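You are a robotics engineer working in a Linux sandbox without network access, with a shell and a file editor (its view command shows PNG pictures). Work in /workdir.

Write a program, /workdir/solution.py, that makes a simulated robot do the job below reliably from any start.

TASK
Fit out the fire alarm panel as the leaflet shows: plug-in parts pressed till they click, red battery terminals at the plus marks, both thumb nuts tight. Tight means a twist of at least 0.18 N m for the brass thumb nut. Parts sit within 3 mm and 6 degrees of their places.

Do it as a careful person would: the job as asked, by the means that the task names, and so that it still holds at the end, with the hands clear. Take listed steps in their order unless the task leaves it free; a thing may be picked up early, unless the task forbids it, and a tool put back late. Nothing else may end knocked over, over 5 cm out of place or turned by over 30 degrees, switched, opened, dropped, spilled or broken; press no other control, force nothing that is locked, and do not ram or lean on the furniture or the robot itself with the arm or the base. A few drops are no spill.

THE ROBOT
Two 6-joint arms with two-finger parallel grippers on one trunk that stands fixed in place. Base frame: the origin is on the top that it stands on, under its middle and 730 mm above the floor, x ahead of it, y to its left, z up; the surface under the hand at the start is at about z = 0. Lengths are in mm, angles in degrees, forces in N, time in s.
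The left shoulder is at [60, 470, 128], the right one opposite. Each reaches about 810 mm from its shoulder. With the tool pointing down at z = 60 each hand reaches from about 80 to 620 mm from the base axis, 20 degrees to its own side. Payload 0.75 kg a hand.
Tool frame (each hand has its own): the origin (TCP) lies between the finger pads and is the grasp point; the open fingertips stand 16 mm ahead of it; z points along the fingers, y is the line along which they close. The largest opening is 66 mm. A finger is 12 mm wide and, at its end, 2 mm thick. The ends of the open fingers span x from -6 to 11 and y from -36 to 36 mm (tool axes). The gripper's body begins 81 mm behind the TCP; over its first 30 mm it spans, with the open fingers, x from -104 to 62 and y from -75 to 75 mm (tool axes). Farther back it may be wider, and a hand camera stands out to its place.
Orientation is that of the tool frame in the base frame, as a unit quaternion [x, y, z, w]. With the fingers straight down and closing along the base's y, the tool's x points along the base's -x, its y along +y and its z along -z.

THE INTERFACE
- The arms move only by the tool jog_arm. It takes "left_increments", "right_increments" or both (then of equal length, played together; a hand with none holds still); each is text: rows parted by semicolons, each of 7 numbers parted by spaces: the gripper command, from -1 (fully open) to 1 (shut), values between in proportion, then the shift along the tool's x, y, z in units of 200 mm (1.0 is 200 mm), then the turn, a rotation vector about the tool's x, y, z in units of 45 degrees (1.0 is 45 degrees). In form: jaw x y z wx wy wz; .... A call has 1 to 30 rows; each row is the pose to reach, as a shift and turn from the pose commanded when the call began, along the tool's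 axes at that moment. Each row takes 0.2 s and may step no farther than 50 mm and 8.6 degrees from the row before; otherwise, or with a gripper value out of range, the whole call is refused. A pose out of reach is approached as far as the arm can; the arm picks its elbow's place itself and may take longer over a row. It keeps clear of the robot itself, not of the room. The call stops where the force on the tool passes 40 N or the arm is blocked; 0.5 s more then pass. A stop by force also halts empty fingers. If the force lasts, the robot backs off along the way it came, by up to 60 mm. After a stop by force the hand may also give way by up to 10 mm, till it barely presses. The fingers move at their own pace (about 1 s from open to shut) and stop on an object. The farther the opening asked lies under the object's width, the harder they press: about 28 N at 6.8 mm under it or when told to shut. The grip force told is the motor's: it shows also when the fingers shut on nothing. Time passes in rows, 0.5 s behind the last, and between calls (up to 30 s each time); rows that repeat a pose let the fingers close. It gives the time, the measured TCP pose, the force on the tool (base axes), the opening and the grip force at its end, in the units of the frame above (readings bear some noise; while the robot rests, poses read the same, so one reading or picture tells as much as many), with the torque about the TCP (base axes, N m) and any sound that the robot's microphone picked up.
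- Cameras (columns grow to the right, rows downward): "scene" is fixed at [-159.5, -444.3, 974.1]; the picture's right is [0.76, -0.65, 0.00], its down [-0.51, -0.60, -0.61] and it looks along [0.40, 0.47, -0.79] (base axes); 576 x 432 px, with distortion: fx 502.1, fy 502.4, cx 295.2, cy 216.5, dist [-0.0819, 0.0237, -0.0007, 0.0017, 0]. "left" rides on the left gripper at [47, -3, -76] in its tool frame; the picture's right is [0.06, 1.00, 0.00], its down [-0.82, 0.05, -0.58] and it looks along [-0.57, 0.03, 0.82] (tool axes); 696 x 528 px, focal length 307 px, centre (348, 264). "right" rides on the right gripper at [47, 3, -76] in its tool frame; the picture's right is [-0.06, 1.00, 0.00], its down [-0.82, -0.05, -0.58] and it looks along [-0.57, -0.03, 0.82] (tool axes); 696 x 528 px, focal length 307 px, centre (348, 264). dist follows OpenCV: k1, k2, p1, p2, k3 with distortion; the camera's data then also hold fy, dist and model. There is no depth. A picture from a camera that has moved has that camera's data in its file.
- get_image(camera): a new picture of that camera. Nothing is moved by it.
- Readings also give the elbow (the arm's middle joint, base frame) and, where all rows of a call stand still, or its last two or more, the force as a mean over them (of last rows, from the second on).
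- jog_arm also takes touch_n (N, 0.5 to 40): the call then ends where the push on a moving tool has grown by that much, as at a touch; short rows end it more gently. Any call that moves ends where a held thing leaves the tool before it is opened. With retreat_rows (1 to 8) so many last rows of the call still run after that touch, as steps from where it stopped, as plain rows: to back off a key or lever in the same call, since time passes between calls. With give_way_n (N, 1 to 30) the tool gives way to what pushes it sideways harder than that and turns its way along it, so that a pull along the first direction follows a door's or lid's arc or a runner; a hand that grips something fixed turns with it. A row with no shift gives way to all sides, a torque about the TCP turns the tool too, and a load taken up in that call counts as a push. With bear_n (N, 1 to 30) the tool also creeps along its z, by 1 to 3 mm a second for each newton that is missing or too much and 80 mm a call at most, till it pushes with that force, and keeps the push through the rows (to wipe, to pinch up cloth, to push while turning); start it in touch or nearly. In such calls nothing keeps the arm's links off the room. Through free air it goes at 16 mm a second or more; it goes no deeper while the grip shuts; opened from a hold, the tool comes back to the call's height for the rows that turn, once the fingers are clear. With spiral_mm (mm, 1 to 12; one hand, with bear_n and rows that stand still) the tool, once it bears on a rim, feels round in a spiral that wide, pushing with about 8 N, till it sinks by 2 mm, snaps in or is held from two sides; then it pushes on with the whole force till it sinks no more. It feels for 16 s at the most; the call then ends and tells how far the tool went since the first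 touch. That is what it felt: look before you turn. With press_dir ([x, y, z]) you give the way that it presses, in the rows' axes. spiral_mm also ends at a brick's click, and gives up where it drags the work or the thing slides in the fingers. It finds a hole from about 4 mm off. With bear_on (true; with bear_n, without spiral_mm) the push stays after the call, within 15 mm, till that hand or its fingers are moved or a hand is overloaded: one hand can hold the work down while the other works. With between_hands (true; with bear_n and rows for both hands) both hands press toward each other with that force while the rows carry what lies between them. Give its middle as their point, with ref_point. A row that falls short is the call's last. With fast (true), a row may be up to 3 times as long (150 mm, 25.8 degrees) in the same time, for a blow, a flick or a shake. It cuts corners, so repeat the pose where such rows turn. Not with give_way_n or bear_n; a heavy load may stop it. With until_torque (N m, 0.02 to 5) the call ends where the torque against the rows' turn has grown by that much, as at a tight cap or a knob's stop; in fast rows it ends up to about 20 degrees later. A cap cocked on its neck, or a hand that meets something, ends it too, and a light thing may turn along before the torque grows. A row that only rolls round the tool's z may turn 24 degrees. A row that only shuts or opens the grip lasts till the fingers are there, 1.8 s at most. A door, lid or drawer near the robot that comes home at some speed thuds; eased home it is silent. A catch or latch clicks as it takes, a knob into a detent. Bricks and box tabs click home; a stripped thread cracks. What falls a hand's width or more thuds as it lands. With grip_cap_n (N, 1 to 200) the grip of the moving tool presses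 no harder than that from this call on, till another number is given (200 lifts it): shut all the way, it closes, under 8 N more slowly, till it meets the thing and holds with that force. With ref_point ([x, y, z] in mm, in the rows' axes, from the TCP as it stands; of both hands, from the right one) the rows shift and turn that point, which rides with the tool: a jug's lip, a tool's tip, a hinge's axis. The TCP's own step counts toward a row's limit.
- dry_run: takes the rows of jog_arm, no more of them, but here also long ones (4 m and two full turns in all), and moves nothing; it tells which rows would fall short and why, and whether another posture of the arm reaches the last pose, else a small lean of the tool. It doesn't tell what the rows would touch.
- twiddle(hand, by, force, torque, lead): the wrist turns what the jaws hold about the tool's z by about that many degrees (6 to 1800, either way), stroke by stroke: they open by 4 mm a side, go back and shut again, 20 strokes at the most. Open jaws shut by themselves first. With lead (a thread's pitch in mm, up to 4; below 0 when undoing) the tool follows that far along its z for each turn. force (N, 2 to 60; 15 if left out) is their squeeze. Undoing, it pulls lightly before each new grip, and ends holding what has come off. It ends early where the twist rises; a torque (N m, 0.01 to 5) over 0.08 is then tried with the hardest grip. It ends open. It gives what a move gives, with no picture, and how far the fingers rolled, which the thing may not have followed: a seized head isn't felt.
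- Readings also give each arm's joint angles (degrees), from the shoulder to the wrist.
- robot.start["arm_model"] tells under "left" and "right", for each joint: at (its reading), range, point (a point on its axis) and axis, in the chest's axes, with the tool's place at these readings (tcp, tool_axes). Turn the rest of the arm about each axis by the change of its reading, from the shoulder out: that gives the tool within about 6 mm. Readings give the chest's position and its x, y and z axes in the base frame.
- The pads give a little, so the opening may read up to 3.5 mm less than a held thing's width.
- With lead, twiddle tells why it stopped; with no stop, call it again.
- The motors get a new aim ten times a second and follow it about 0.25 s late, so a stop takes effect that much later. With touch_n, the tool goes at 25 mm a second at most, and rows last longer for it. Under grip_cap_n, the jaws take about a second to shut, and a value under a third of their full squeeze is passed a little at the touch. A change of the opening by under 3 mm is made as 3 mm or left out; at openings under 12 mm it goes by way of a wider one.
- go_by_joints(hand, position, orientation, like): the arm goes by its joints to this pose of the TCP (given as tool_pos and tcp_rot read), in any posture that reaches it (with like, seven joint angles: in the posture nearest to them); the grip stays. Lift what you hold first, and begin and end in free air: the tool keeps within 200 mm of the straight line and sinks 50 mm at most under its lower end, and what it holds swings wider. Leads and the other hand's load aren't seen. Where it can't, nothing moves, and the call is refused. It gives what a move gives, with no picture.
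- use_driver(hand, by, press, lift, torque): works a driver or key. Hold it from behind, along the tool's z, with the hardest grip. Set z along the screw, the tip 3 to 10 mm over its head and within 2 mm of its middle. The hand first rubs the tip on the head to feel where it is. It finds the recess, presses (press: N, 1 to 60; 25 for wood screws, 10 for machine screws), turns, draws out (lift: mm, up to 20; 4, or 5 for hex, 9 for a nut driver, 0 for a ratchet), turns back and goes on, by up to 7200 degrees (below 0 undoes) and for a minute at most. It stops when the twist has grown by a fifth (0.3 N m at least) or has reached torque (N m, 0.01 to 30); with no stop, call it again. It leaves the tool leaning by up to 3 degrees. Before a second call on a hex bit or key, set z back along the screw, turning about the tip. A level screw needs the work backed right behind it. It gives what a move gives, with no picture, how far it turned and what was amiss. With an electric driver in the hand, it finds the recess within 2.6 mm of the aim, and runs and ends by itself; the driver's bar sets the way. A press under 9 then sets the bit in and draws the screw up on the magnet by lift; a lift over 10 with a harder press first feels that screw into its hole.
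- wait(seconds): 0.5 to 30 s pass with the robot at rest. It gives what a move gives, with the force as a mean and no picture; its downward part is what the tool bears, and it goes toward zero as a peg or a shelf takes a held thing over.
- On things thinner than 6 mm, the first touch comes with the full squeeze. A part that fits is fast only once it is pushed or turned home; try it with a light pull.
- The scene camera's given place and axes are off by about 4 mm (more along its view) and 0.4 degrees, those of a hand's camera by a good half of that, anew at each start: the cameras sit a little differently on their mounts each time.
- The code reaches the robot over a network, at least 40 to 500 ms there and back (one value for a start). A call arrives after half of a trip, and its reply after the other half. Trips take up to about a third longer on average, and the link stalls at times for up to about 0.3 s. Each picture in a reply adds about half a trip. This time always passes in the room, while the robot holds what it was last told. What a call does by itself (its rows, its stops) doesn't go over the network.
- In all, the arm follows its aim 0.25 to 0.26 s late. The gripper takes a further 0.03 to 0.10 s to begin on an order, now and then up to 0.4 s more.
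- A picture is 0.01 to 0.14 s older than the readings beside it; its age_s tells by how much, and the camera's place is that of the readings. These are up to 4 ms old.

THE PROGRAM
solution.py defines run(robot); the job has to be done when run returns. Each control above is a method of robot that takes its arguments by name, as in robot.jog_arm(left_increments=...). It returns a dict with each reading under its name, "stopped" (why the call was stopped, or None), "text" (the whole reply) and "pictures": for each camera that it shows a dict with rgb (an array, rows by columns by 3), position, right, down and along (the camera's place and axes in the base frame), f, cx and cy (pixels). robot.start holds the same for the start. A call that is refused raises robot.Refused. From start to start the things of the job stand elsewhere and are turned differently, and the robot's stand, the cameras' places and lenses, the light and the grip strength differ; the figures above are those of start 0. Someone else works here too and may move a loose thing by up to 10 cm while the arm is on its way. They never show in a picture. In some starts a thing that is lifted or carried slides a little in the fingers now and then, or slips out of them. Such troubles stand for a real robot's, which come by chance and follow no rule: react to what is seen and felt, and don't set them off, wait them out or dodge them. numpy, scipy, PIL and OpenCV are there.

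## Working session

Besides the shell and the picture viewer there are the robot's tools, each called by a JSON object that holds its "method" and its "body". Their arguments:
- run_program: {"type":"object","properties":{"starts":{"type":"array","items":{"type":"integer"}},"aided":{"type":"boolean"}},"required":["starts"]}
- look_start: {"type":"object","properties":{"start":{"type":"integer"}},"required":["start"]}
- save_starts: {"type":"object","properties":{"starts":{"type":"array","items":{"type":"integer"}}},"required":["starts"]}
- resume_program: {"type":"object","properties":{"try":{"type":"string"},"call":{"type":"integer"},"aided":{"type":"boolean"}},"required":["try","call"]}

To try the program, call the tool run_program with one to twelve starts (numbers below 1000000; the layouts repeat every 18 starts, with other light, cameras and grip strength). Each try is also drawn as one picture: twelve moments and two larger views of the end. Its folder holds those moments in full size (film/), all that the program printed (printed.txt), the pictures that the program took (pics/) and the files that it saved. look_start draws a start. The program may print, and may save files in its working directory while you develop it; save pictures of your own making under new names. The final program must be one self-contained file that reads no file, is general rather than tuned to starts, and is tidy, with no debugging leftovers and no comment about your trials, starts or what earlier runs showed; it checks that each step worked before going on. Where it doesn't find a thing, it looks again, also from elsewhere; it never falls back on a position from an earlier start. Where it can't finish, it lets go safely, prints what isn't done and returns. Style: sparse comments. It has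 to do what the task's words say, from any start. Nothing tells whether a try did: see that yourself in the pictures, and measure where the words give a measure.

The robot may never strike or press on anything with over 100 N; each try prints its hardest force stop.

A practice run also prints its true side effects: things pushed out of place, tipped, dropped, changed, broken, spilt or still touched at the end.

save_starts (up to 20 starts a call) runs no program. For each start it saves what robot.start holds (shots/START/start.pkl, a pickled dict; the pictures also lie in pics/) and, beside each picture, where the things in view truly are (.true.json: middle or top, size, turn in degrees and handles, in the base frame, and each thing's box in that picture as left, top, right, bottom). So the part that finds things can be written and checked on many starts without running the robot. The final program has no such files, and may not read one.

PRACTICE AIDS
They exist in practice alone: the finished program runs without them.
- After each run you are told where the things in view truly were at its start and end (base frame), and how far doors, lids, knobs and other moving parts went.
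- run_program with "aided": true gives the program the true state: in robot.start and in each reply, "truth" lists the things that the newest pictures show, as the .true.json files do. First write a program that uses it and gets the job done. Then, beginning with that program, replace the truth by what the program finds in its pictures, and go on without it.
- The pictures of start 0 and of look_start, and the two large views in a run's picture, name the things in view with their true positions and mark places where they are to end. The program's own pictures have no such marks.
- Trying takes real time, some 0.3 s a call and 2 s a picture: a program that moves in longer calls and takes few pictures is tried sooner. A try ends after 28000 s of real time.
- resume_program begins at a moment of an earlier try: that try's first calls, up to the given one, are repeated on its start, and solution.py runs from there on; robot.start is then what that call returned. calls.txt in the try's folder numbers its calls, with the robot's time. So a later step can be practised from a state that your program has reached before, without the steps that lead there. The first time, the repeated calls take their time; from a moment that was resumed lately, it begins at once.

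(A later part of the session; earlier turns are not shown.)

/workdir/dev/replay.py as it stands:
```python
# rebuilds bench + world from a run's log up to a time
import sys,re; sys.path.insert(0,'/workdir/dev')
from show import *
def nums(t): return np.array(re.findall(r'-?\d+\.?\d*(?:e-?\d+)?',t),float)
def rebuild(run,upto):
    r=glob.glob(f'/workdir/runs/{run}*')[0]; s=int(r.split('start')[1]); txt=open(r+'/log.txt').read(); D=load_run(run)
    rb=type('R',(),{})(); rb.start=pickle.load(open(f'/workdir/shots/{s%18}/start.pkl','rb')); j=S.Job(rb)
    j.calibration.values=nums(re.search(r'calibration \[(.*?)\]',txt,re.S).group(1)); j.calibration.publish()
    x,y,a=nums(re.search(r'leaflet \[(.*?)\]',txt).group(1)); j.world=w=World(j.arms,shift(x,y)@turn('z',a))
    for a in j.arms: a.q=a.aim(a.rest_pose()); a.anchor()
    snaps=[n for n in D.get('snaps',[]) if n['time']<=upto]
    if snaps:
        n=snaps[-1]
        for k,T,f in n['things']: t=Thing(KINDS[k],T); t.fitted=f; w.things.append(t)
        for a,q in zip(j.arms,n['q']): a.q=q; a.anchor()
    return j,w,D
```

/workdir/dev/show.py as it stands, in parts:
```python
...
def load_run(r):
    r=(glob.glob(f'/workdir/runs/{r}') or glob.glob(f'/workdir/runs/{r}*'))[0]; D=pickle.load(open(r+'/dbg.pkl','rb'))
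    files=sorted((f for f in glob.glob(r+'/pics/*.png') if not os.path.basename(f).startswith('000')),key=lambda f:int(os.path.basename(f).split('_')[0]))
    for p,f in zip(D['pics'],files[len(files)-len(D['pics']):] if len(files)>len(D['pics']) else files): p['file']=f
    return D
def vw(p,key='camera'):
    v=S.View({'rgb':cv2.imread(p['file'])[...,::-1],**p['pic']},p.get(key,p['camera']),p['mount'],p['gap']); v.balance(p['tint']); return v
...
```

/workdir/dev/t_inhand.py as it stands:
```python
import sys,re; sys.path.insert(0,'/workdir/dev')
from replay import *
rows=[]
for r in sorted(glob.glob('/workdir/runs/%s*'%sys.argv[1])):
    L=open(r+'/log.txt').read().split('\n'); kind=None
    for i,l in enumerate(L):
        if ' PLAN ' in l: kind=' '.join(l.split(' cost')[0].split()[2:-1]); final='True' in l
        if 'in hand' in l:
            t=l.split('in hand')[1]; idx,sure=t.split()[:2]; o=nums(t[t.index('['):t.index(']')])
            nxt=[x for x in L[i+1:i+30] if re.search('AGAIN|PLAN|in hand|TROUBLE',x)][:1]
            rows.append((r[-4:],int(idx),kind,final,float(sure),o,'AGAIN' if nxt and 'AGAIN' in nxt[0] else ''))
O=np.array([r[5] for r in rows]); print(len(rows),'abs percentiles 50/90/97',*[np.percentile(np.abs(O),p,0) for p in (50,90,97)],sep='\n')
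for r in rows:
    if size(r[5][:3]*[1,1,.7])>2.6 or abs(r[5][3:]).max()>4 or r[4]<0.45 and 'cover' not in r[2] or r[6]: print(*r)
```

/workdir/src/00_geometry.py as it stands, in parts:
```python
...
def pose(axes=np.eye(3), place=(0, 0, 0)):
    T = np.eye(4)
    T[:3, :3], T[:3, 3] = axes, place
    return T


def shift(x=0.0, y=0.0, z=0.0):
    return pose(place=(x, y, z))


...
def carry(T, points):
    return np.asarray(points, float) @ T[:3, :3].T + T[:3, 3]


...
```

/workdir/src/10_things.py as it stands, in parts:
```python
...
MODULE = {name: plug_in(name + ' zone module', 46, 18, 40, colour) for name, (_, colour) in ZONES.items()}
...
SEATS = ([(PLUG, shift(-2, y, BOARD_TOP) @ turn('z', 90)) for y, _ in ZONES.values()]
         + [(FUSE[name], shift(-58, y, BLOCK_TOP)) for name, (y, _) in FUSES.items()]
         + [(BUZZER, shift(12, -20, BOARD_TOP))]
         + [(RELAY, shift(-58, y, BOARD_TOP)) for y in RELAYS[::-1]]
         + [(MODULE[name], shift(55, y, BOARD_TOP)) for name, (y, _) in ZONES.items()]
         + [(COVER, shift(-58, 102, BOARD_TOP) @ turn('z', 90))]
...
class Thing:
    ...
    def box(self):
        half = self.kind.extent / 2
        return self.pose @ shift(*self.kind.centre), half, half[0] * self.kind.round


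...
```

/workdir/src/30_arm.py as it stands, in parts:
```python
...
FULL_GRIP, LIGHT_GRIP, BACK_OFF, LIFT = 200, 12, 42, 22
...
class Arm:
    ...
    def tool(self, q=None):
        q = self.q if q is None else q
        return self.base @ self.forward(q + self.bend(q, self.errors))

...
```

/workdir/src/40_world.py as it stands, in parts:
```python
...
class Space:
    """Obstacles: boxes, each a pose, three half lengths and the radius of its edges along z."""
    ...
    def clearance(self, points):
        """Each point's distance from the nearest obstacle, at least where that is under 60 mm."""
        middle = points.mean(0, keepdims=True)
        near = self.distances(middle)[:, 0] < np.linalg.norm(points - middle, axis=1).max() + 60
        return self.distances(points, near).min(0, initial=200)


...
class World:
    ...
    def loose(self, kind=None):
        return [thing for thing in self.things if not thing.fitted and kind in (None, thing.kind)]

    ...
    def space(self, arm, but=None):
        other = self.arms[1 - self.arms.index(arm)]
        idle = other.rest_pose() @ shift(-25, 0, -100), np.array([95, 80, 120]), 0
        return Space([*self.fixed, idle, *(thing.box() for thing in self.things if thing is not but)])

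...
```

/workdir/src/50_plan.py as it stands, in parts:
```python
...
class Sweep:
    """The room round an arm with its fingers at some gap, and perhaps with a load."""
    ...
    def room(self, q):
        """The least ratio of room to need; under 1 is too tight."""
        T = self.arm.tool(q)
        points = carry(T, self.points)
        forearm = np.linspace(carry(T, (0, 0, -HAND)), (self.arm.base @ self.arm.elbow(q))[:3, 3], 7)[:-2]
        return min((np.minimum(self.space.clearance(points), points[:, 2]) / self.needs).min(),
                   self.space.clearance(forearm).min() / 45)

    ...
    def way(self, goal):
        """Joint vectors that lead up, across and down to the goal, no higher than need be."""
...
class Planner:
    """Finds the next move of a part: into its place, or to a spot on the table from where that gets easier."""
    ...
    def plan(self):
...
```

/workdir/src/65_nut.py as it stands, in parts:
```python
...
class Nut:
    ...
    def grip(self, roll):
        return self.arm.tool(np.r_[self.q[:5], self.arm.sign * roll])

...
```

```bash
cd /workdir; export OMP_NUM_THREADS=1 OPENBLAS_NUM_THREADS=1; cat > /tmp/t1.py <<'E'
import sys; sys.path.insert(0,'/workdir/dev')
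from replay import *
for run,t in (('018_start1837',951),('017_start1819',1081)):
    j,w,D=rebuild(run,t); a=j.left
    print(run,'q',a.q,'tool',a.tool()[:3,3],a.tool()[:3,2])
    th=w.loose(MODULE['green'])[0]; plan=Planner(w,th,dict(SEATS)[MODULE['green']]).plan()
    sw=Sweep(a,w.space(a),66 and plan.opening,None,5); path=sw.way(th.pose@plan.grip@shift(z=-BACK_OFF))
    blue=Space([[t for t in w.things if t.kind is MODULE['blue']][0].box()])
    for q in path[:9]: print(q.round(1),a.tool(q)[:3,3].round(1),'%.2f'%sw.room(q),'blue %.1f'%blue.clearance(carry(a.tool(q),sw.points)).min())
    print(len(path))
E
python3 /tmp/t1.py; sed -n '448,456p' runs/018_start1837/calls.txt; ls runs/018_start1837/film
```

```text
018_start1837 q [ 54.42  60.06  21.17 -14.29  95.59  50.84] tool [53.7  14.56 77.24] [ 0.16  0.02 -0.99]
[ 54.4  59.3  22.6 -14.3  94.7  50.9] [53.7 14.6 77.2] 3.22 blue 20.9
[ 52.6  56.1  28.8 -12.7  94.1  49.2] [55.8 33.  77.2] 1.47 blue 9.5
[ 50.9  52.8  34.9 -11.2  93.5  47.5] [55.9 52.4 77.1] 1.41 blue 9.2
[49.1 49.6 41.1 -9.6 92.9 45.8] [54.1 72.7 77. ] 3.36 blue 22.7
[47.3 46.3 47.2 -8.1 92.3 44.1] [50.2 93.5 76.9] 4.44 blue 40.5
[45.5 43.1 53.4 -6.5 91.8 42.4] [ 44.3 114.9  76.9] 4.44 blue 58.2
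[43.8 39.8 59.6 -5.  91.2 40.7] [ 36.2 136.4  76.8] 4.44 blue 76.1
[42.  36.6 65.7 -3.4 90.6 39. ] [ 26.2 158.1  76.7] 4.44 blue 94.9
[40.2 33.3 71.9 -1.9 90.  37.3] [ 14.1 179.6  76.5] 4.41 blue 113.3
21
017_start1819 q [ 54.5   56.98  25.97 -13.81  92.46  50.43] tool [52.26 13.19 83.07] [ 0.17 -0.   -0.99]
[ 54.5  57.   26.  -13.8  92.5  50.4] [52.3 13.2 83.1] 3.98 blue 25.8
[ 52.6  53.8  32.4 -12.2  91.7  48.6] [54.2 33.1 80. ] 1.98 blue 12.9
[ 50.7  50.7  38.8 -10.5  91.   46.7] [53.9 54.1 77. ] 1.50 blue 9.8
[48.9 47.6 45.2 -8.9 90.3 44.9] [51.4 75.9 74.1] 3.47 blue 24.1
[47.  44.4 51.6 -7.3 89.6 43. ] [46.7 98.4 71.4] 4.44 blue 41.9
[45.1 41.3 58.  -5.6 88.8 41.2] [ 39.7 121.2  68.8] 4.44 blue 59.5
[43.2 38.2 64.4 -4.  88.1 39.3] [ 30.4 144.2  66.3] 3.79 blue 78.4
[41.3 35.  70.8 -2.4 87.4 37.5] [ 18.9 167.2  64.1] 2.61 blue 97.4
[39.4 31.9 77.2 -0.7 86.7 35.6] [  5.1 190.   61.9] 3.22 blue 116.6
19
448 945.1 s jog_arm
449 947.5 s jog_arm
450 948.5 s jog_arm
451 950.0 s jog_arm
452 956.2 s jog_arm
453 956.2 s get_image
454 964.2 s jog_arm
455 965.4 s jog_arm
456 967.0 s jog_arm
00_0s.png
01_40s.png
02_130s.png
03_190s.png
04_285s.png
05_457s.png
06_633s.png
07_982s.png
08_1162s.png
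09_1366s.png
10_1693s.png
11_1955s.png
```

```bash
cd /workdir; export OMP_NUM_THREADS=1 OPENBLAS_NUM_THREADS=1; python3 dev/show.py 018_start1837 f 78 83 90
```

```text
(no output)
```

View /tmp/m.png

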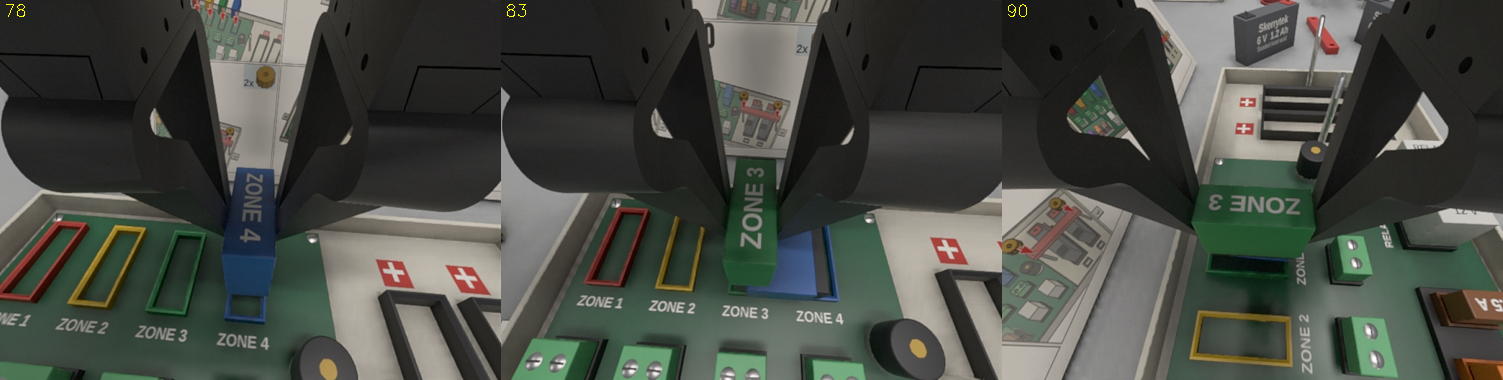

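```bash
cd /workdir; sed -n '680,694p' runs/018_start1835/log.txt | sed 's/  */ /g' | cut -c1-150; echo; sed -n '697,706p' runs/018_start1836/log.txt | sed 's/  */ /g' | cut -c1-150; echo; sed -n '707,716p' runs/018_start1839/log.txt | sed 's/  */ /g' | cut -c1-150
```

```text
1598/708 settle [-1.78 -1.66 -3.83 -0.52 0.54 -0.14]
1599/709 settle [0.36 0.4 0.43 0.03 0.01 0.09]
1602/711 regrip [0.36 0.4 0.43] [0.57 0.55 1.47] 25.0 [1.5 0.49 0.3 ] 0.001 10.0
1606/712 STROKE 326.1 4.44 0.006 [-0.37 0.83 1.53] 25.0 [-0.2 0. 0. ] None
1611/714 rolled back [0.29 0.31 1.44] [ 0.2 0.4 -0.1]
1612/715 regrip [0.29 0.31 1.44] [0.08 0.41 1.36] 25.4 [ 0.4 -0.6 0.1] -0.008 9.6
1616/716 STROKE 325.2 5.34 0.050 [-0.64 -0.11 1.71] 25.0 [2.21 2.19 0.2 ] None
1621/718 rolled back [-1.43 -0.26 0.98] [ 0.4 0.6 -1.1]
1624/719 regrip [-1.43 -0.26 0.98] [-1.23 -0.36 0.94] 25.0 [ 0.8 0.5 -0.3] 0.030 9.6
1628/720 STROKE 299.2 6.17 0.006 [ -0.11 -10.51 -1.46] 19.9 [ 1.11 1.69 -1. ] stopped in row 15 (right hand): the torque grew by the amount asked; the
1631/722 stopped: stopped in row 9 (right hand): the force on the tool passed its limit at 57 N (the readings are from after the stop); the commanded 
1631/722 TROUBLE the right arm was stopped in row 9 (right hand): the force on the tool passed its limit at 57 N (the readings are from after the stop
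1637/725 rolled back [ 21.53 -7.07 -42.34] [ 1.21 1.29 -1.2 ]
1639/726 settle [ 0.66 -2.3 0.5 -0.47 -0.06 -0.63]
1640/727 settle [-0.35 0.34 -0.59 0.28 0.09 -0.04]

1530/708 rolled back [-0.31 -1.02 -1.05] [-1. -1. -1.3]
1532/709 regrip [-0.31 -1.02 -1.05] [-1.51 -0.76 -1.41] 25.4 [2.2 1.2 3. ] -0.034 9.4
1536/710 STROKE 325.0 5.34 0.053 [-1.31 -1.27 -0.88] 25.0 [-0.5 -1.6 -0.2] None
1541/712 rolled back [-1.42 -0.14 -1.3 ] [-0.2 1.4 0.4]
1543/713 regrip [-1.42 -0.14 -1.3 ] [-1.01 -0.55 -1.37] 25.6 [0. 0. 0.5] -0.000 9.7
1547/714 STROKE 285.5 6.13 0.032 [ 2.06 -10.28 -2.83] 19.8 [ 1.81 2.6 -0.6 ] stopped in row 14 (right hand): the torque grew by the amount asked; the 
1550/716 stopped: stopped in row 8 (right hand): the force on the tool passed its limit at 55 N (the readings are from after the stop); the commanded 
1550/716 TROUBLE the right arm was stopped in row 8 (right hand): the force on the tool passed its limit at 55 N (the readings are from after the stop
1555/719 rolled back [ 23.43 -8.98 -43.68] [1.9 2. 0. ]
1557/720 settle [ 0.27 -0.52 1.04 0.11 0.17 -0.17]

1490/729 rolled back [ 0.05 -0.56 0.62] [ 0.5 -0.1 -0.3]
1492/730 regrip [ 0.05 -0.56 0.62] [-0.52 -0.04 0.54] 25.4 [-1.19 -2.61 0.1 ] 0.072 9.9
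1495/731 STROKE 324.8 5.33 0.066 [-0.48 -0.06 0.64] 25.2 [ 0.4 -0.4 0. ] None
1500/733 rolled back [-1.34 -0.07 0.48] [0.6 0.8 0.4]
1502/734 regrip [-1.34 -0.07 0.48] [-1.02 -0.39 0.48] 25.4 [ 1.19 1.51 -0.5 ] -0.005 9.6
1506/735 STROKE 298.6 6.16 -0.024 [ 0.5 -8.56 -0.88] 21.6 [2.98 3.12 0.6 ] stopped in row 15 (right hand): the torque grew by the amount asked; the co
1510/737 stopped: stopped in row 8 (right hand): the force on the tool passed its limit at 54 N (the readings are from after the stop); the commanded 
1510/737 TROUBLE the right arm was stopped in row 8 (right hand): the force on the tool passed its limit at 54 N (the readings are from after the stop
1515/740 rolled back [ 21.64 -9.16 -43.73] [ 0.09 1.5 -0.6 ]
1516/741 settle [-0.59 -0.73 0.38 -0.02 -0.07 -0.27]
```

```bash
cd /workdir; awk '/stopped:/{on=1} on' runs/018_start1832/log.txt | grep -v "settle\|way " | sed 's/  */ /g; s/; the commanded.*//' | cut -c1-190 | head -60
```

```text
1426/578 stopped: stopped in row 7 (right hand): the held thing left the tool
1426/578 TROUBLE the right arm was stopped in row 7 (right hand): the held thing left the tool
1426/578 LOST battery [ 113.6 -326.67 140.54] [-0.4 -0.1 -0.2]
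1426/578 survey right [ 110.33 -259.57 169.49] 176.5 ['battery']
1429/580 new battery [ 134.04 -381.68 12. ] (0, 1, 0) 0.64 []
1429/580 PLAN battery right cost 3.5 52.0 66.0 [ 134.04 -381.68 12. ] (0, 1, 0) -> [ 121.11 -360.43 12. ] False [ 14. 23. 98. -7. 49. -152.] [13. 40. 69. 5. 79. 29.]
1446/583 hover 104 0.61 [-0.44 0.45 0.68 -0.08 -0.19 0.04]
1450/584 at grip [ 0.22 -0.7 -1.7 0.1 0.08 0.2 ] [-0.4 0.7 1.3]
1452/585 gap 51.7 52.0
1468/590 in hand 105 0.95 [-1.57 -0.04 2.22 -0.17 -0.02 -0.63] 0.96
1473/592 put [ 0.4 0.01 -0.76 -0.04 -0.34 -0.06] [ 1.1 0.2 -2.1]
1477/595 PLAN battery right cost 1.1 52.0 66.0 [ 130. -336. 12.] (0, 1, 0) -> [ 55.57 -277.11 48.5 ] False [ 28. 22. 112. -59. 32. -87.] [ 5. 18. 118. 74. 48. -124.]
1490/598 hover 106 0.60 [-0.57 1.39 -0.47 -0.32 -0.47 0.39]
1495/600 at grip [ 0.01 0.56 0.44 -0. -0.07 0.1 ] [ 0.7 -0. 0.6]
1497/601 gap 51.7 52.0
1505/604 in hand 107 0.83 [ 3.13 -0.06 5.44 -0.14 0. -0.03] 0.88
1510/606 put [-1.39 0.56 -1.1 -0.59 0.33 -0.25] [-1.7 -1. 0.3]
1514/609 PLAN battery right cost 0.9 24.0 38.0 [ 80. -286. 48.5] (1, 0, 0) -> [ 80. -286. 0.] False [ 15. 47. 57. 20. 107. 33.] [ 43. 44. 74. -43. 94. 129.]
1524/612 hover 108 0.72 [ 49.84 -18.3 -0.36 1.08 0.1 179.48]
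1524/612 TROUBLE the battery is not where it was
1529/613 PLAN battery right cost 1.2 24.0 38.0 [ 81.05 -286.3 48.5 ] (1, 0, 0) -> [ 80. -286. 0.] False [ 39. 15. 114. -53. 42. -86.] [ 43. 44. 74. -43. 94. 129.]
1542/616 hover 109 0.92 [ -50.23 18.64 0.35 0.29 -0.3 -179.66]
1542/616 TROUBLE the battery is not where it was
1546/617 PLAN battery right cost 3.9 24.0 38.0 [ 79.57 -285.74 48.5 ] (1, 0, 0) -> [ 79.57 -285.74 0. ] False [ 15. 47. 57. 20. 107. 33.] [ 43. 44. 74. -43. 94. 129.]
1560/620 hover 110 0.78 [ 50.59 -19.11 0.23 -1.59 2.22 179.66]
1560/620 TROUBLE the battery is not where it was
1565/621 TEXT ['right hand out of reach, approached as far as the arm can: row 5 (row 5: joint 5 at its end (1 is at the shoulder); short by 7.0 mm and 0.0 degrees)']
1565/621 PLAN battery right cost 4.2 24.0 38.0 [ 81.41 -286.79 48.5 ] (1, 0, 0) -> [ 80. -286. 0.] False [ 39. 15. 114. -53. 42. -86.] [ 43. 44. 74. -43. 94. 129.]
1579/624 hover 111 0.92 [ -50.52 18.8 0.76 0.31 -0.3 -179.75]
1579/624 TROUBLE the battery is not where it was
1582/625 PLAN battery right cost 0.9 24.0 38.0 [ 79.64 -286.08 48.5 ] (1, 0, 0) -> [ 75.12 -311.69 48.5 ] False [24. 22. 86. -1. 72. 42.] [ 25. 22. 86. -1. 72. -58.]
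1594/628 hover 112 0.83 [ 0.78 -0.92 0.52 -0.24 0.09 -0.13]
1598/629 at grip [ 0.93 -0.85 -0.22 0.02 -0.19 0.16] [0.4 0.7 1.8]
1600/630 gap 23.6 24.0
1606/633 in hand 113 0.96 [ 0.15 0.08 1.61 -0.22 -0.07 -0.11] 0.96
1611/635 put [ 0.35 1.61 0.56 0. -0.3 -0.1 ] [-0.2 -0.8 -1.4]
1615/638 PLAN battery right cost 1.0 24.0 38.0 [ 79.64 -286.08 48.5 ] (1, 0, 0) -> [ 79.64 -286.08 0. ] False [ 36. 43. 64. -27. 100. -45.] [ 43. 44. 74. -43. 94. 129.]
1619/640 hover 114 0.80 [ 10.9 53.9 2.61 -1.53 -1.59 179.76]
1619/640 TROUBLE the battery is not where it was
1623/641 PLAN battery right cost 1.0 24.0 38.0 [ 81.42 -283.37 48.5 ] (1, 0, 0) -> [ 99.92 -302.71 48.5 ] False [ 25. 22. 85. -1. 72. -58.] [24. 22. 86. -1. 72. 61.]
1626/643 hover 115 0.84 [ -10.48 -53.02 -0.57 0.06 -0.45 -179.95]
1626/643 TROUBLE the battery is not where it was
1626/643 PLAN battery right cost 4.1 24.0 38.0 [ 80.14 -285.21 48.5 ] (1, 0, 0) -> [ 80. -286. 0.] False [ 36. 44. 64. -27. 100. -45.] [ 43. 44. 74. -43. 94. 129.]
1633/645 hover 116 0.82 [ 10.38 52.42 1.16 -0.78 -0.45 179.9 ]
1633/645 TROUBLE the battery is not where it was
1637/646 PLAN battery right cost 1.2 24.0 38.0 [ 81.29 -283.96 48.5 ] (1, 0, 0) -> [ 84.51 -311.61 48.5 ] False [ 24. 22. 86. -1. 72. 122.] [ 25. 21. 86. -1. 72. -78.]
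1649/649 hover 117 0.71 [-1.35 -2.12 -0.05 -0.26 0.07 0.01]
1654/651 at grip [ 0.07 0.27 0.48 0.02 -0.07 -0.23] [0.8 0.7 0.5]
1656/652 gap 23.6 24.0
1666/656 in hand 118 0.37 [ 1.8 -0.73 7.74 -0.05 -3.3 0.24] 0.59
1670/658 TROUBLE the battery does not get down to the table
1683/663 in hand 119 0.31 [-3.45 0.08 14.77 0.14 -6.52 0.22] 0.49
1688/665 TROUBLE in recover the battery does not get down to the table
1693/669 in hand 120 0.32 [ 0.54 -0.88 5.69 0.26 -2.7 -0.09] 0.56
1698/671 TROUBLE in recover the battery does not get down to the table
1703/675 in hand 121 0.32 [ 1. -1.12 2.56 0.21 -2.84 -0.05] 0.55
1708/677 TROUBLE in recover the battery does not get down to the table
1713/681 in hand 122 0.31 [ 0.84 -0.93 4.19 0.17 -2.61 0. ] 0.55
1717/683 TROUBLE in recover the battery does not get down to the table
```

```bash
cd /workdir; export OMP_NUM_THREADS=1 OPENBLAS_NUM_THREADS=1; python3 dev/show.py 018_start1832 f 108 109 114 117 118 119; awk '/in hand 118/{on=1} on' runs/018_start1832/log.txt | head -5 | cut -c1-150
```

```text
1666/656    in hand 118 0.37 [ 1.8  -0.73  7.74 -0.05 -3.3   0.24] 0.59
1669/657       settle [ -2.22   0.18 -13.63  -0.53   1.43   0.47]
1670/658       settle [ -2.68  -0.17 -10.86  -0.58   1.12   0.29]
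1670/658 TROUBLE the battery does not get down to the table
1674/660    way 0 1.0
```

View /tmp/m.png

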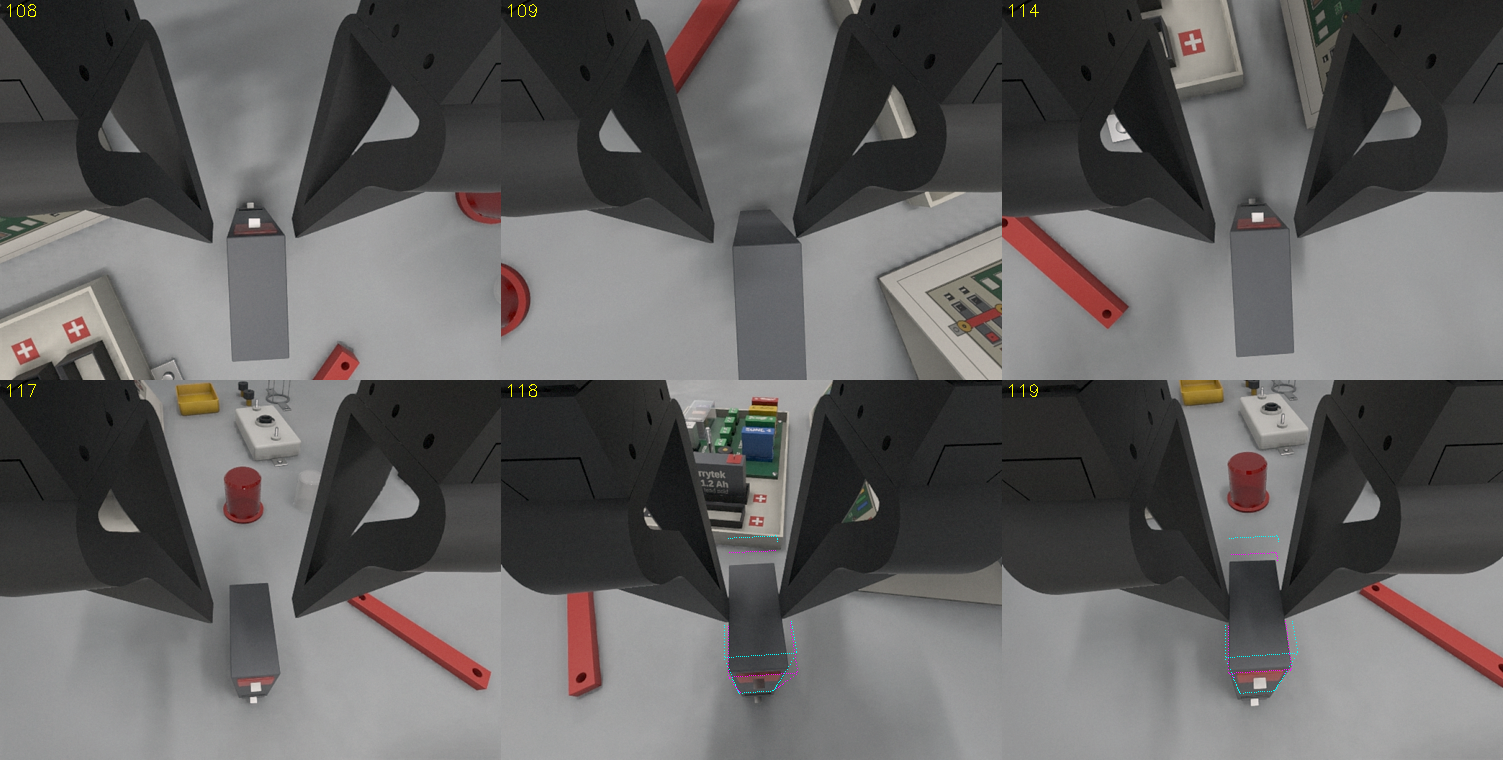

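```bash
cd /workdir; export OMP_NUM_THREADS=1 OPENBLAS_NUM_THREADS=1; for r in runs/018*; do echo ${r: -4} AGAIN $(grep -c AGAIN $r/log.txt) alike $(grep -c alike $r/log.txt) spirals $(grep -c SPIRAL $r/log.txt) elbow $(grep -c "ELBOW now" $r/log.txt) plans $(grep -c PLAN $r/log.txt) surveys $(grep -c survey $r/log.txt) opens $(grep opens $r/log.txt | awk '{printf "%d ", $3}') ; done; python3 dev/t_inhand.py 018 | tail -n +5 | grep -v 1837 | sed 's/  */ /g' | cut -c1-110
```

```text
1830 AGAIN 0 alike 18 spirals 2 elbow 0 plans 49 surveys 3 opens 14 14 14 14 14 14 14 14 14 14 14 14 14 14 14 14 10 14
1831 AGAIN 2 alike 17 spirals 6 elbow 0 plans 38 surveys 9 opens 14 14 14 14 14 14 14 10 14 14 14 14 14 14 14 14 10 14
1832 AGAIN 0 alike 16 spirals 4 elbow 0 plans 47 surveys 4 opens 14 14 14 14 14 14 14 14 14 10 14 14 10 14 9 14
1833 AGAIN 0 alike 18 spirals 6 elbow 0 plans 39 surveys 3 opens 14 14 14 14 14 14 14 14 14 14 14 10 14 14 14 14 10 14
1834 AGAIN 2 alike 18 spirals 5 elbow 0 plans 39 surveys 4 opens 14 14 14 14 14 14 14 14 14 14 14 14 10 14 14 14 10 14
1835 AGAIN 0 alike 17 spirals 3 elbow 0 plans 37 surveys 6 opens 14 14 14 14 14 14 14 14 14 10 14 10 14 14 14 14 10 14
1836 AGAIN 0 alike 12 spirals 3 elbow 0 plans 38 surveys 3 opens 14 14 14 14 14 14 14 14 14 6 14 14 14 14 14 14 9 14
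1837 AGAIN 9 alike 27 spirals 14 elbow 2 plans 43 surveys 3 opens 14 14 14 14 14 14 14 14 14 14 14 14 10 10 14 14 10 14
1838 AGAIN 0 alike 15 spirals 3 elbow 0 plans 36 surveys 4 opens 14 14 14 14 14 14 14 14 14 10 14 10 14 14 14 14 10 14
1839 AGAIN 0 alike 18 spirals 3 elbow 0 plans 41 surveys 3 opens 14 14 14 14 14 14 14 14 14 14 14 14 14 14 14 14 10 14
1840 AGAIN 2 alike 20 spirals 7 elbow 0 plans 45 surveys 24 opens 14 14 14 14 14 14 14 14 14 14 14 14 14 14 14 14 10 14
1841 AGAIN 0 alike 19 spirals 4 elbow 0 plans 45 surveys 17 opens 14 14 14 14 14 14 14 14 14 14 14 14 14 14 14 14 10 14
[1.35 0.64 2.91 0.47 2.86 0.5 ]
1830 110 fuse cover False 0.68 [-2.76 0.46 -0.1 -0.23 -0.61 -0.77] 
1831 90 yellow zone module True 0.9 [ 1.06 -0.27 -1.02 -0.02 0.37 0.12] AGAIN
1831 122 thumb nut True 0.69 [ 0.12 -0.02 0.16 0. 0.64 -0.02] AGAIN
1831 123 thumb nut True 0.6 [-1.5 0.05 -1.03 -0.08 -8.4 0.06] 
1832 80 green zone module False 0.84 [ 4.26 0.21 3.51 0.13 4.04 -0.3 ] 
1832 107 battery False 0.83 [ 3.13 -0.06 5.44 -0.14 0. -0.03] 
1832 118 battery False 0.37 [ 1.8 -0.73 7.74 -0.05 -3.3 0.24] 
1832 119 battery False 0.31 [-3.45 0.08 14.77 0.14 -6.52 0.22] 
1832 120 battery False 0.32 [ 0.54 -0.88 5.69 0.26 -2.7 -0.09] 
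1832 121 battery False 0.32 [ 1. -1.12 2.56 0.21 -2.84 -0.05] 
1832 122 battery False 0.31 [ 0.84 -0.93 4.19 0.17 -2.61 0. ] 
1833 27 terminal plug False 0.73 [ 1.41 0.33 -3.9 0.03 3.78 0.01] 
1834 25 terminal plug False 0.92 [ 0.65 0.01 1.37 0.11 4.1 -0.2 ] 
1834 88 yellow zone module False 0.95 [-1.93 0.13 2.83 0.11 -1.98 0.05] 
1834 99 fuse cover True 0.93 [ 0.22 -0.03 -0.71 0.06 1.2 -0.05] AGAIN
1834 119 thumb nut True 0.74 [ 0.17 0.08 2.66 -0.01 0.36 -0.01] AGAIN
1834 120 thumb nut True 0.63 [-1.33 0.09 2.56 -0.01 -4.42 0.04] 
1834 121 thumb nut True 0.65 [-0.87 -0.46 3.59 -0.09 -0.43 0.02] 
1835 32 terminal plug False 0.72 [ 3.46 0.29 3.55 0.11 -0.28 -0.43] 
1835 79 blue zone module True 0.88 [ 2.57 -0.21 3.79 0.36 4.65 -0.08] 
1836 57 buzzer True 0.86 [-0.04 -0.03 4.74 0.02 0. 0.01] 
1836 89 red zone module True 0.79 [ 1.5 0.22 4.14 -0.55 3.9 -0.28] 
1840 69 buzzer True 0.96 [0.16 0.15 0.03 0.16 1.46 0.03] AGAIN
1841 52 terminal plug False 0.78 [-0.07 0.19 2.99 -0.05 7.9 0.11] 
1841 121 fuse cover False 0.44 [-3.68 0.16 0.68 -0.13 -1.4 0.23] 
```

```bash
cd /workdir; for s in 1830 1840 1841 1839 1836 1837 1832; do awk -v s=$s '/PLAN/{p=$3" "$4" "$5} /hover/{h=$0} /TROUBLE.*not where/{if (p !~ /battery/ || s!=1832) print s, p, h} /sits \[|sits -|sits [0-9]/{print s,$0} /at grip/{g=$0} /does not get to/{print s,g}' runs/018_start$s/log.txt; done | sed 's/  */ /g' | cut -c1-150
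```

```text
1830 411/187 at grip [ 5.77 15.14 -19.34 0.01 0.2 0.12] [-0.3 -0.8 0.6]
1830 421/192 at grip [ 6.47 14.82 -19.48 -0.15 0.01 -0. ] [ 0.6 -0.3 1.9]
1830 buzzer left cost 712/329 hover 61 0.68 [-3.96 8.31 -2.89 -0.04 -0.07 0.51]
1830 blue zone module 988/454 hover 81 0.58 [ 4.4 -5.72 0.01 0.37 0.16 5.88]
1830 green zone module 1077/501 hover 89 None None
1840 brown fuse left 522/212 hover 43 None None
1840 brown fuse left 541/217 hover 45 None None
1840 battery right cost 1584/677 hover 114 None None
1841 494/199 sits 37.10855144141591 [0. 0. 0. 0. 0. 0.] 0.0
1841 terminal plug left 510/210 hover 50 None None
1841 brown fuse left 598/248 hover 56 None None
1839 thumb nut right 1411/691 hover 117 0.71 [ 0.26 -2.74 -18.53 179.86 6.26 0.02]
1836 terminal plug left 183/70 hover 20 None None
1837 red zone module 1427/655 hover 108 None None
1832 blue zone module 995/401 hover 72 None None
1832 blue zone module 1040/417 hover 75 0.65 [10.25 -1.6 1.36 -0.02 -0.57 -8.86]
```

```bash
cd /workdir; export OMP_NUM_THREADS=1 OPENBLAS_NUM_THREADS=1; awk -F/ '$1>=465 && $1<=560' runs/018_start1841/log.txt | grep -v "settle\|way " | sed 's/  */ /g' | cut -c1-170 | head -30; echo; awk -F/ '$1>=505 && $1<=800' runs/018_start1840/log.txt | grep -v "settle\|way " | grep "PLAN brown\|new\|missed\|hover\|TROU" | sed 's/  */ /g' | cut -c1-140 | head -20; grep "new brown\|missed brown" runs/018_start1840/log.txt | head -3
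```

```text
466/188 PLAN terminal plug left cost 0.2 15.0 29.0 [-170. -86. 10.5] (0, 0, 1) -> [ -2. 132. 9.8] True [72. 55. 40. 4. 87. -6.] [ 44. 29. 84. 4. 67. -44.]
481/192 hover 46 0.72 [ 0.19 1.69 1.84 0.06 -0.03 -0.06]
487/194 at grip [ 1.08 -2.3 5.05 -0.6 -0.05 0. ] [ 0.72 -4.7 0.3 ]
488/195 gap 13.9 15.0
489/197 in hand 47 0.83 [-0.15 0.11 0.04 0.01 0.11 0.36] 0.90
494/199 alike 48
494/199 panel 48 left 0.64 881 1 doubt 0.7 tool [ 0.43 0.1 0.23 0.02 -0.1 0.09]
494/199 sits 37.10855144141591 [0. 0. 0. 0. 0. 0.] 0.0
494/199 TROUBLE the terminal plug sits badly in the fingers
499/203 alike 49
502/205 put [ 2.85 1.1 1.91 -0.27 0.07 0.24] [ 1.01 -1.6 10.6 ]
506/208 PLAN terminal plug left cost 0.6 21.0 35.0 [-170. -86. 10.5] (0, 0, 1) -> [ -2. 132. 9.8] True [ 72. 54. 42. 4. 86. -96.] [44. 29. 84. 4. 67. 46.]
510/210 hover 50 None None
510/210 missed thumb nut [-165.27 -8.48 9. ] [0.43 0.96 1. 0.03]
510/210 new terminal plug [-159.02 -114.39 10.5 ] (1, 0, 0) 0.89 []
510/210 TROUBLE the terminal plug is not where it was
516/211 PLAN terminal plug right cost 1.8 15.0 29.0 [-159.02 -114.39 10.5 ] (1, 0, 0) -> [-195. -86. 0.] False [ 48. 11. 131. 66. 34. 68.] [ 93. 20. 126. -79. 51. 133.]
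530/215 hover 51 0.77 [ 1.65 -0.33 -0.18 -0.1 0.09 -0.37]
533/216 at grip [-0.73 0.25 0.46 0. -0.02 0.07] [-0.1 -0. 2. ]
534/217 gap 13.9 15.0
543/221 in hand 52 0.78 [-0.07 0.19 2.99 -0.05 7.9 0.11] 0.85
547/223 put [-0.32 -0.84 -1.4 0.11 1.11 -0.29] [-0.5 1.1 3.9]
550/226 PLAN terminal plug left cost 0.2 15.0 29.0 [-195. -86. 10.5] (0, 0, 1) -> [ -2. 132. 9.8] True [ 75. 52. 46. 4. 84. -83.] [ 44. 29. 84. 4. 67. -44.]

519/210 PLAN brown fuse left cost 1.5 23.0 37.0 [130. 364. 6.] (0, 1, 0) -> [130. 339. 0.] False [ 0. 49. 62. 29. 95. 48.] [ -4. 28. 108. 71
522/212 hover 43 None None
522/212 TROUBLE the brown fuse is not where it was
530/215 new brown fuse [130.64 364.75 6. ] (0, 1, 0) 0.89 []
530/215 PLAN brown fuse left cost 4.5 23.0 37.0 [130.64 364.75 6. ] (0, 1, 0) -> [130. 339. 0.] False [-0. 49. 62. 29. 94. 49.] [ -4. 28. 10
541/217 hover 45 None None
541/217 TROUBLE the brown fuse is not where it was
548/220 new brown fuse [130.44 364.72 6. ] (0, 1, 0) 0.77 []
548/220 PLAN brown fuse left cost 1.5 23.0 37.0 [130.44 364.72 6. ] (0, 1, 0) -> [126.41 354.13 6. ] False [12. 31. 86. 1. 62. 66.] [12. 30.
560/222 hover 47 0.75 [-0.42 -0.55 -0.59 -0.45 0.36 -0.72]
581/233 PLAN brown fuse left cost 1.5 23.0 37.0 [130. 364. 6.] (0, 1, 0) -> [130. 339. 0.] False [-3. 41. 77. 36. 80. 58.] [ -4. 28. 108. 71
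585/235 hover 49 0.52 [ 0.41 -0.27 -1.78 0.28 -0.02 0.72]
608/246 PLAN brown fuse left cost 0.2 12.0 26.0 [130. 339. 10.5] (0, 0, 1) -> [-58. 74. 15.3] True [16. 31. 84. 1. 64. 38.] [55. 30. 82. 1. 
614/248 hover 51 0.76 [ 0.07 -1.45 0.13 -0.01 0.06 0.31]
650/266 hover 54 0.42 [ 0.76 -1.23 -1.18 0.17 -0.07 -0.03]
681/279 hover 56 0.68 [0.82 2.46 0.12 0.13 0.24 0.55]
721/298 hover 59 0.82 [ 0.19 -0.57 -0.39 0.14 0.2 -0.19]
750/311 hover 61 0.74 [ 0.84 -3.28 0.47 -0.04 0.23 -0.1 ]
780/324 hover 63 0.64 [-1.41 -1.38 -0.79 0.1 0.18 -0.41]
66/29    new brown fuse [ 96.14 385.73   6.  ] (0, 1, 0) 0.88 []
530/215    new brown fuse [130.64 364.75   6.  ] (0, 1, 0) 0.89 []
548/220    new brown fuse [130.44 364.72   6.  ] (0, 1, 0) 0.77 []
```

```bash
cd /workdir; export OMP_NUM_THREADS=1 OPENBLAS_NUM_THREADS=1; cat > dev/full.py <<'E'
# full.py run:idx ... whole pictures (turned by 180) in a sheet
import sys; sys.path.insert(0,'/workdir/dev')
from show import *
ims=[]; C={}
for a in sys.argv[1:]:
    r,i=a.split(':'); D=C.get(r) or load_run('*'+r if '_' not in r else r); C[r]=D
    v=vw(D['pics'][int(i)]); im=np.clip(255*(np.clip(v.image[10:330,168:528,::-1],0,255)/255)**0.75,0,255).astype(np.uint8)
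    im=np.ascontiguousarray(im[::-1,::-1]); cv2.putText(im,a[-8:],(4,16),0,.55,(0,255,255),1); ims.append(im)
c=min(4,len(ims))
while len(ims)%c: ims.append(ims[0]*0)
cv2.imwrite('/tmp/m.png',np.vstack([np.hstack(ims[i:i+c]) for i in range(0,len(ims),c)]))
E
python3 dev/full.py 1840:43 1840:45 1840:114 1841:50 1841:56 1839:117 1836:20 1830:89
```

```text
(no output)
```

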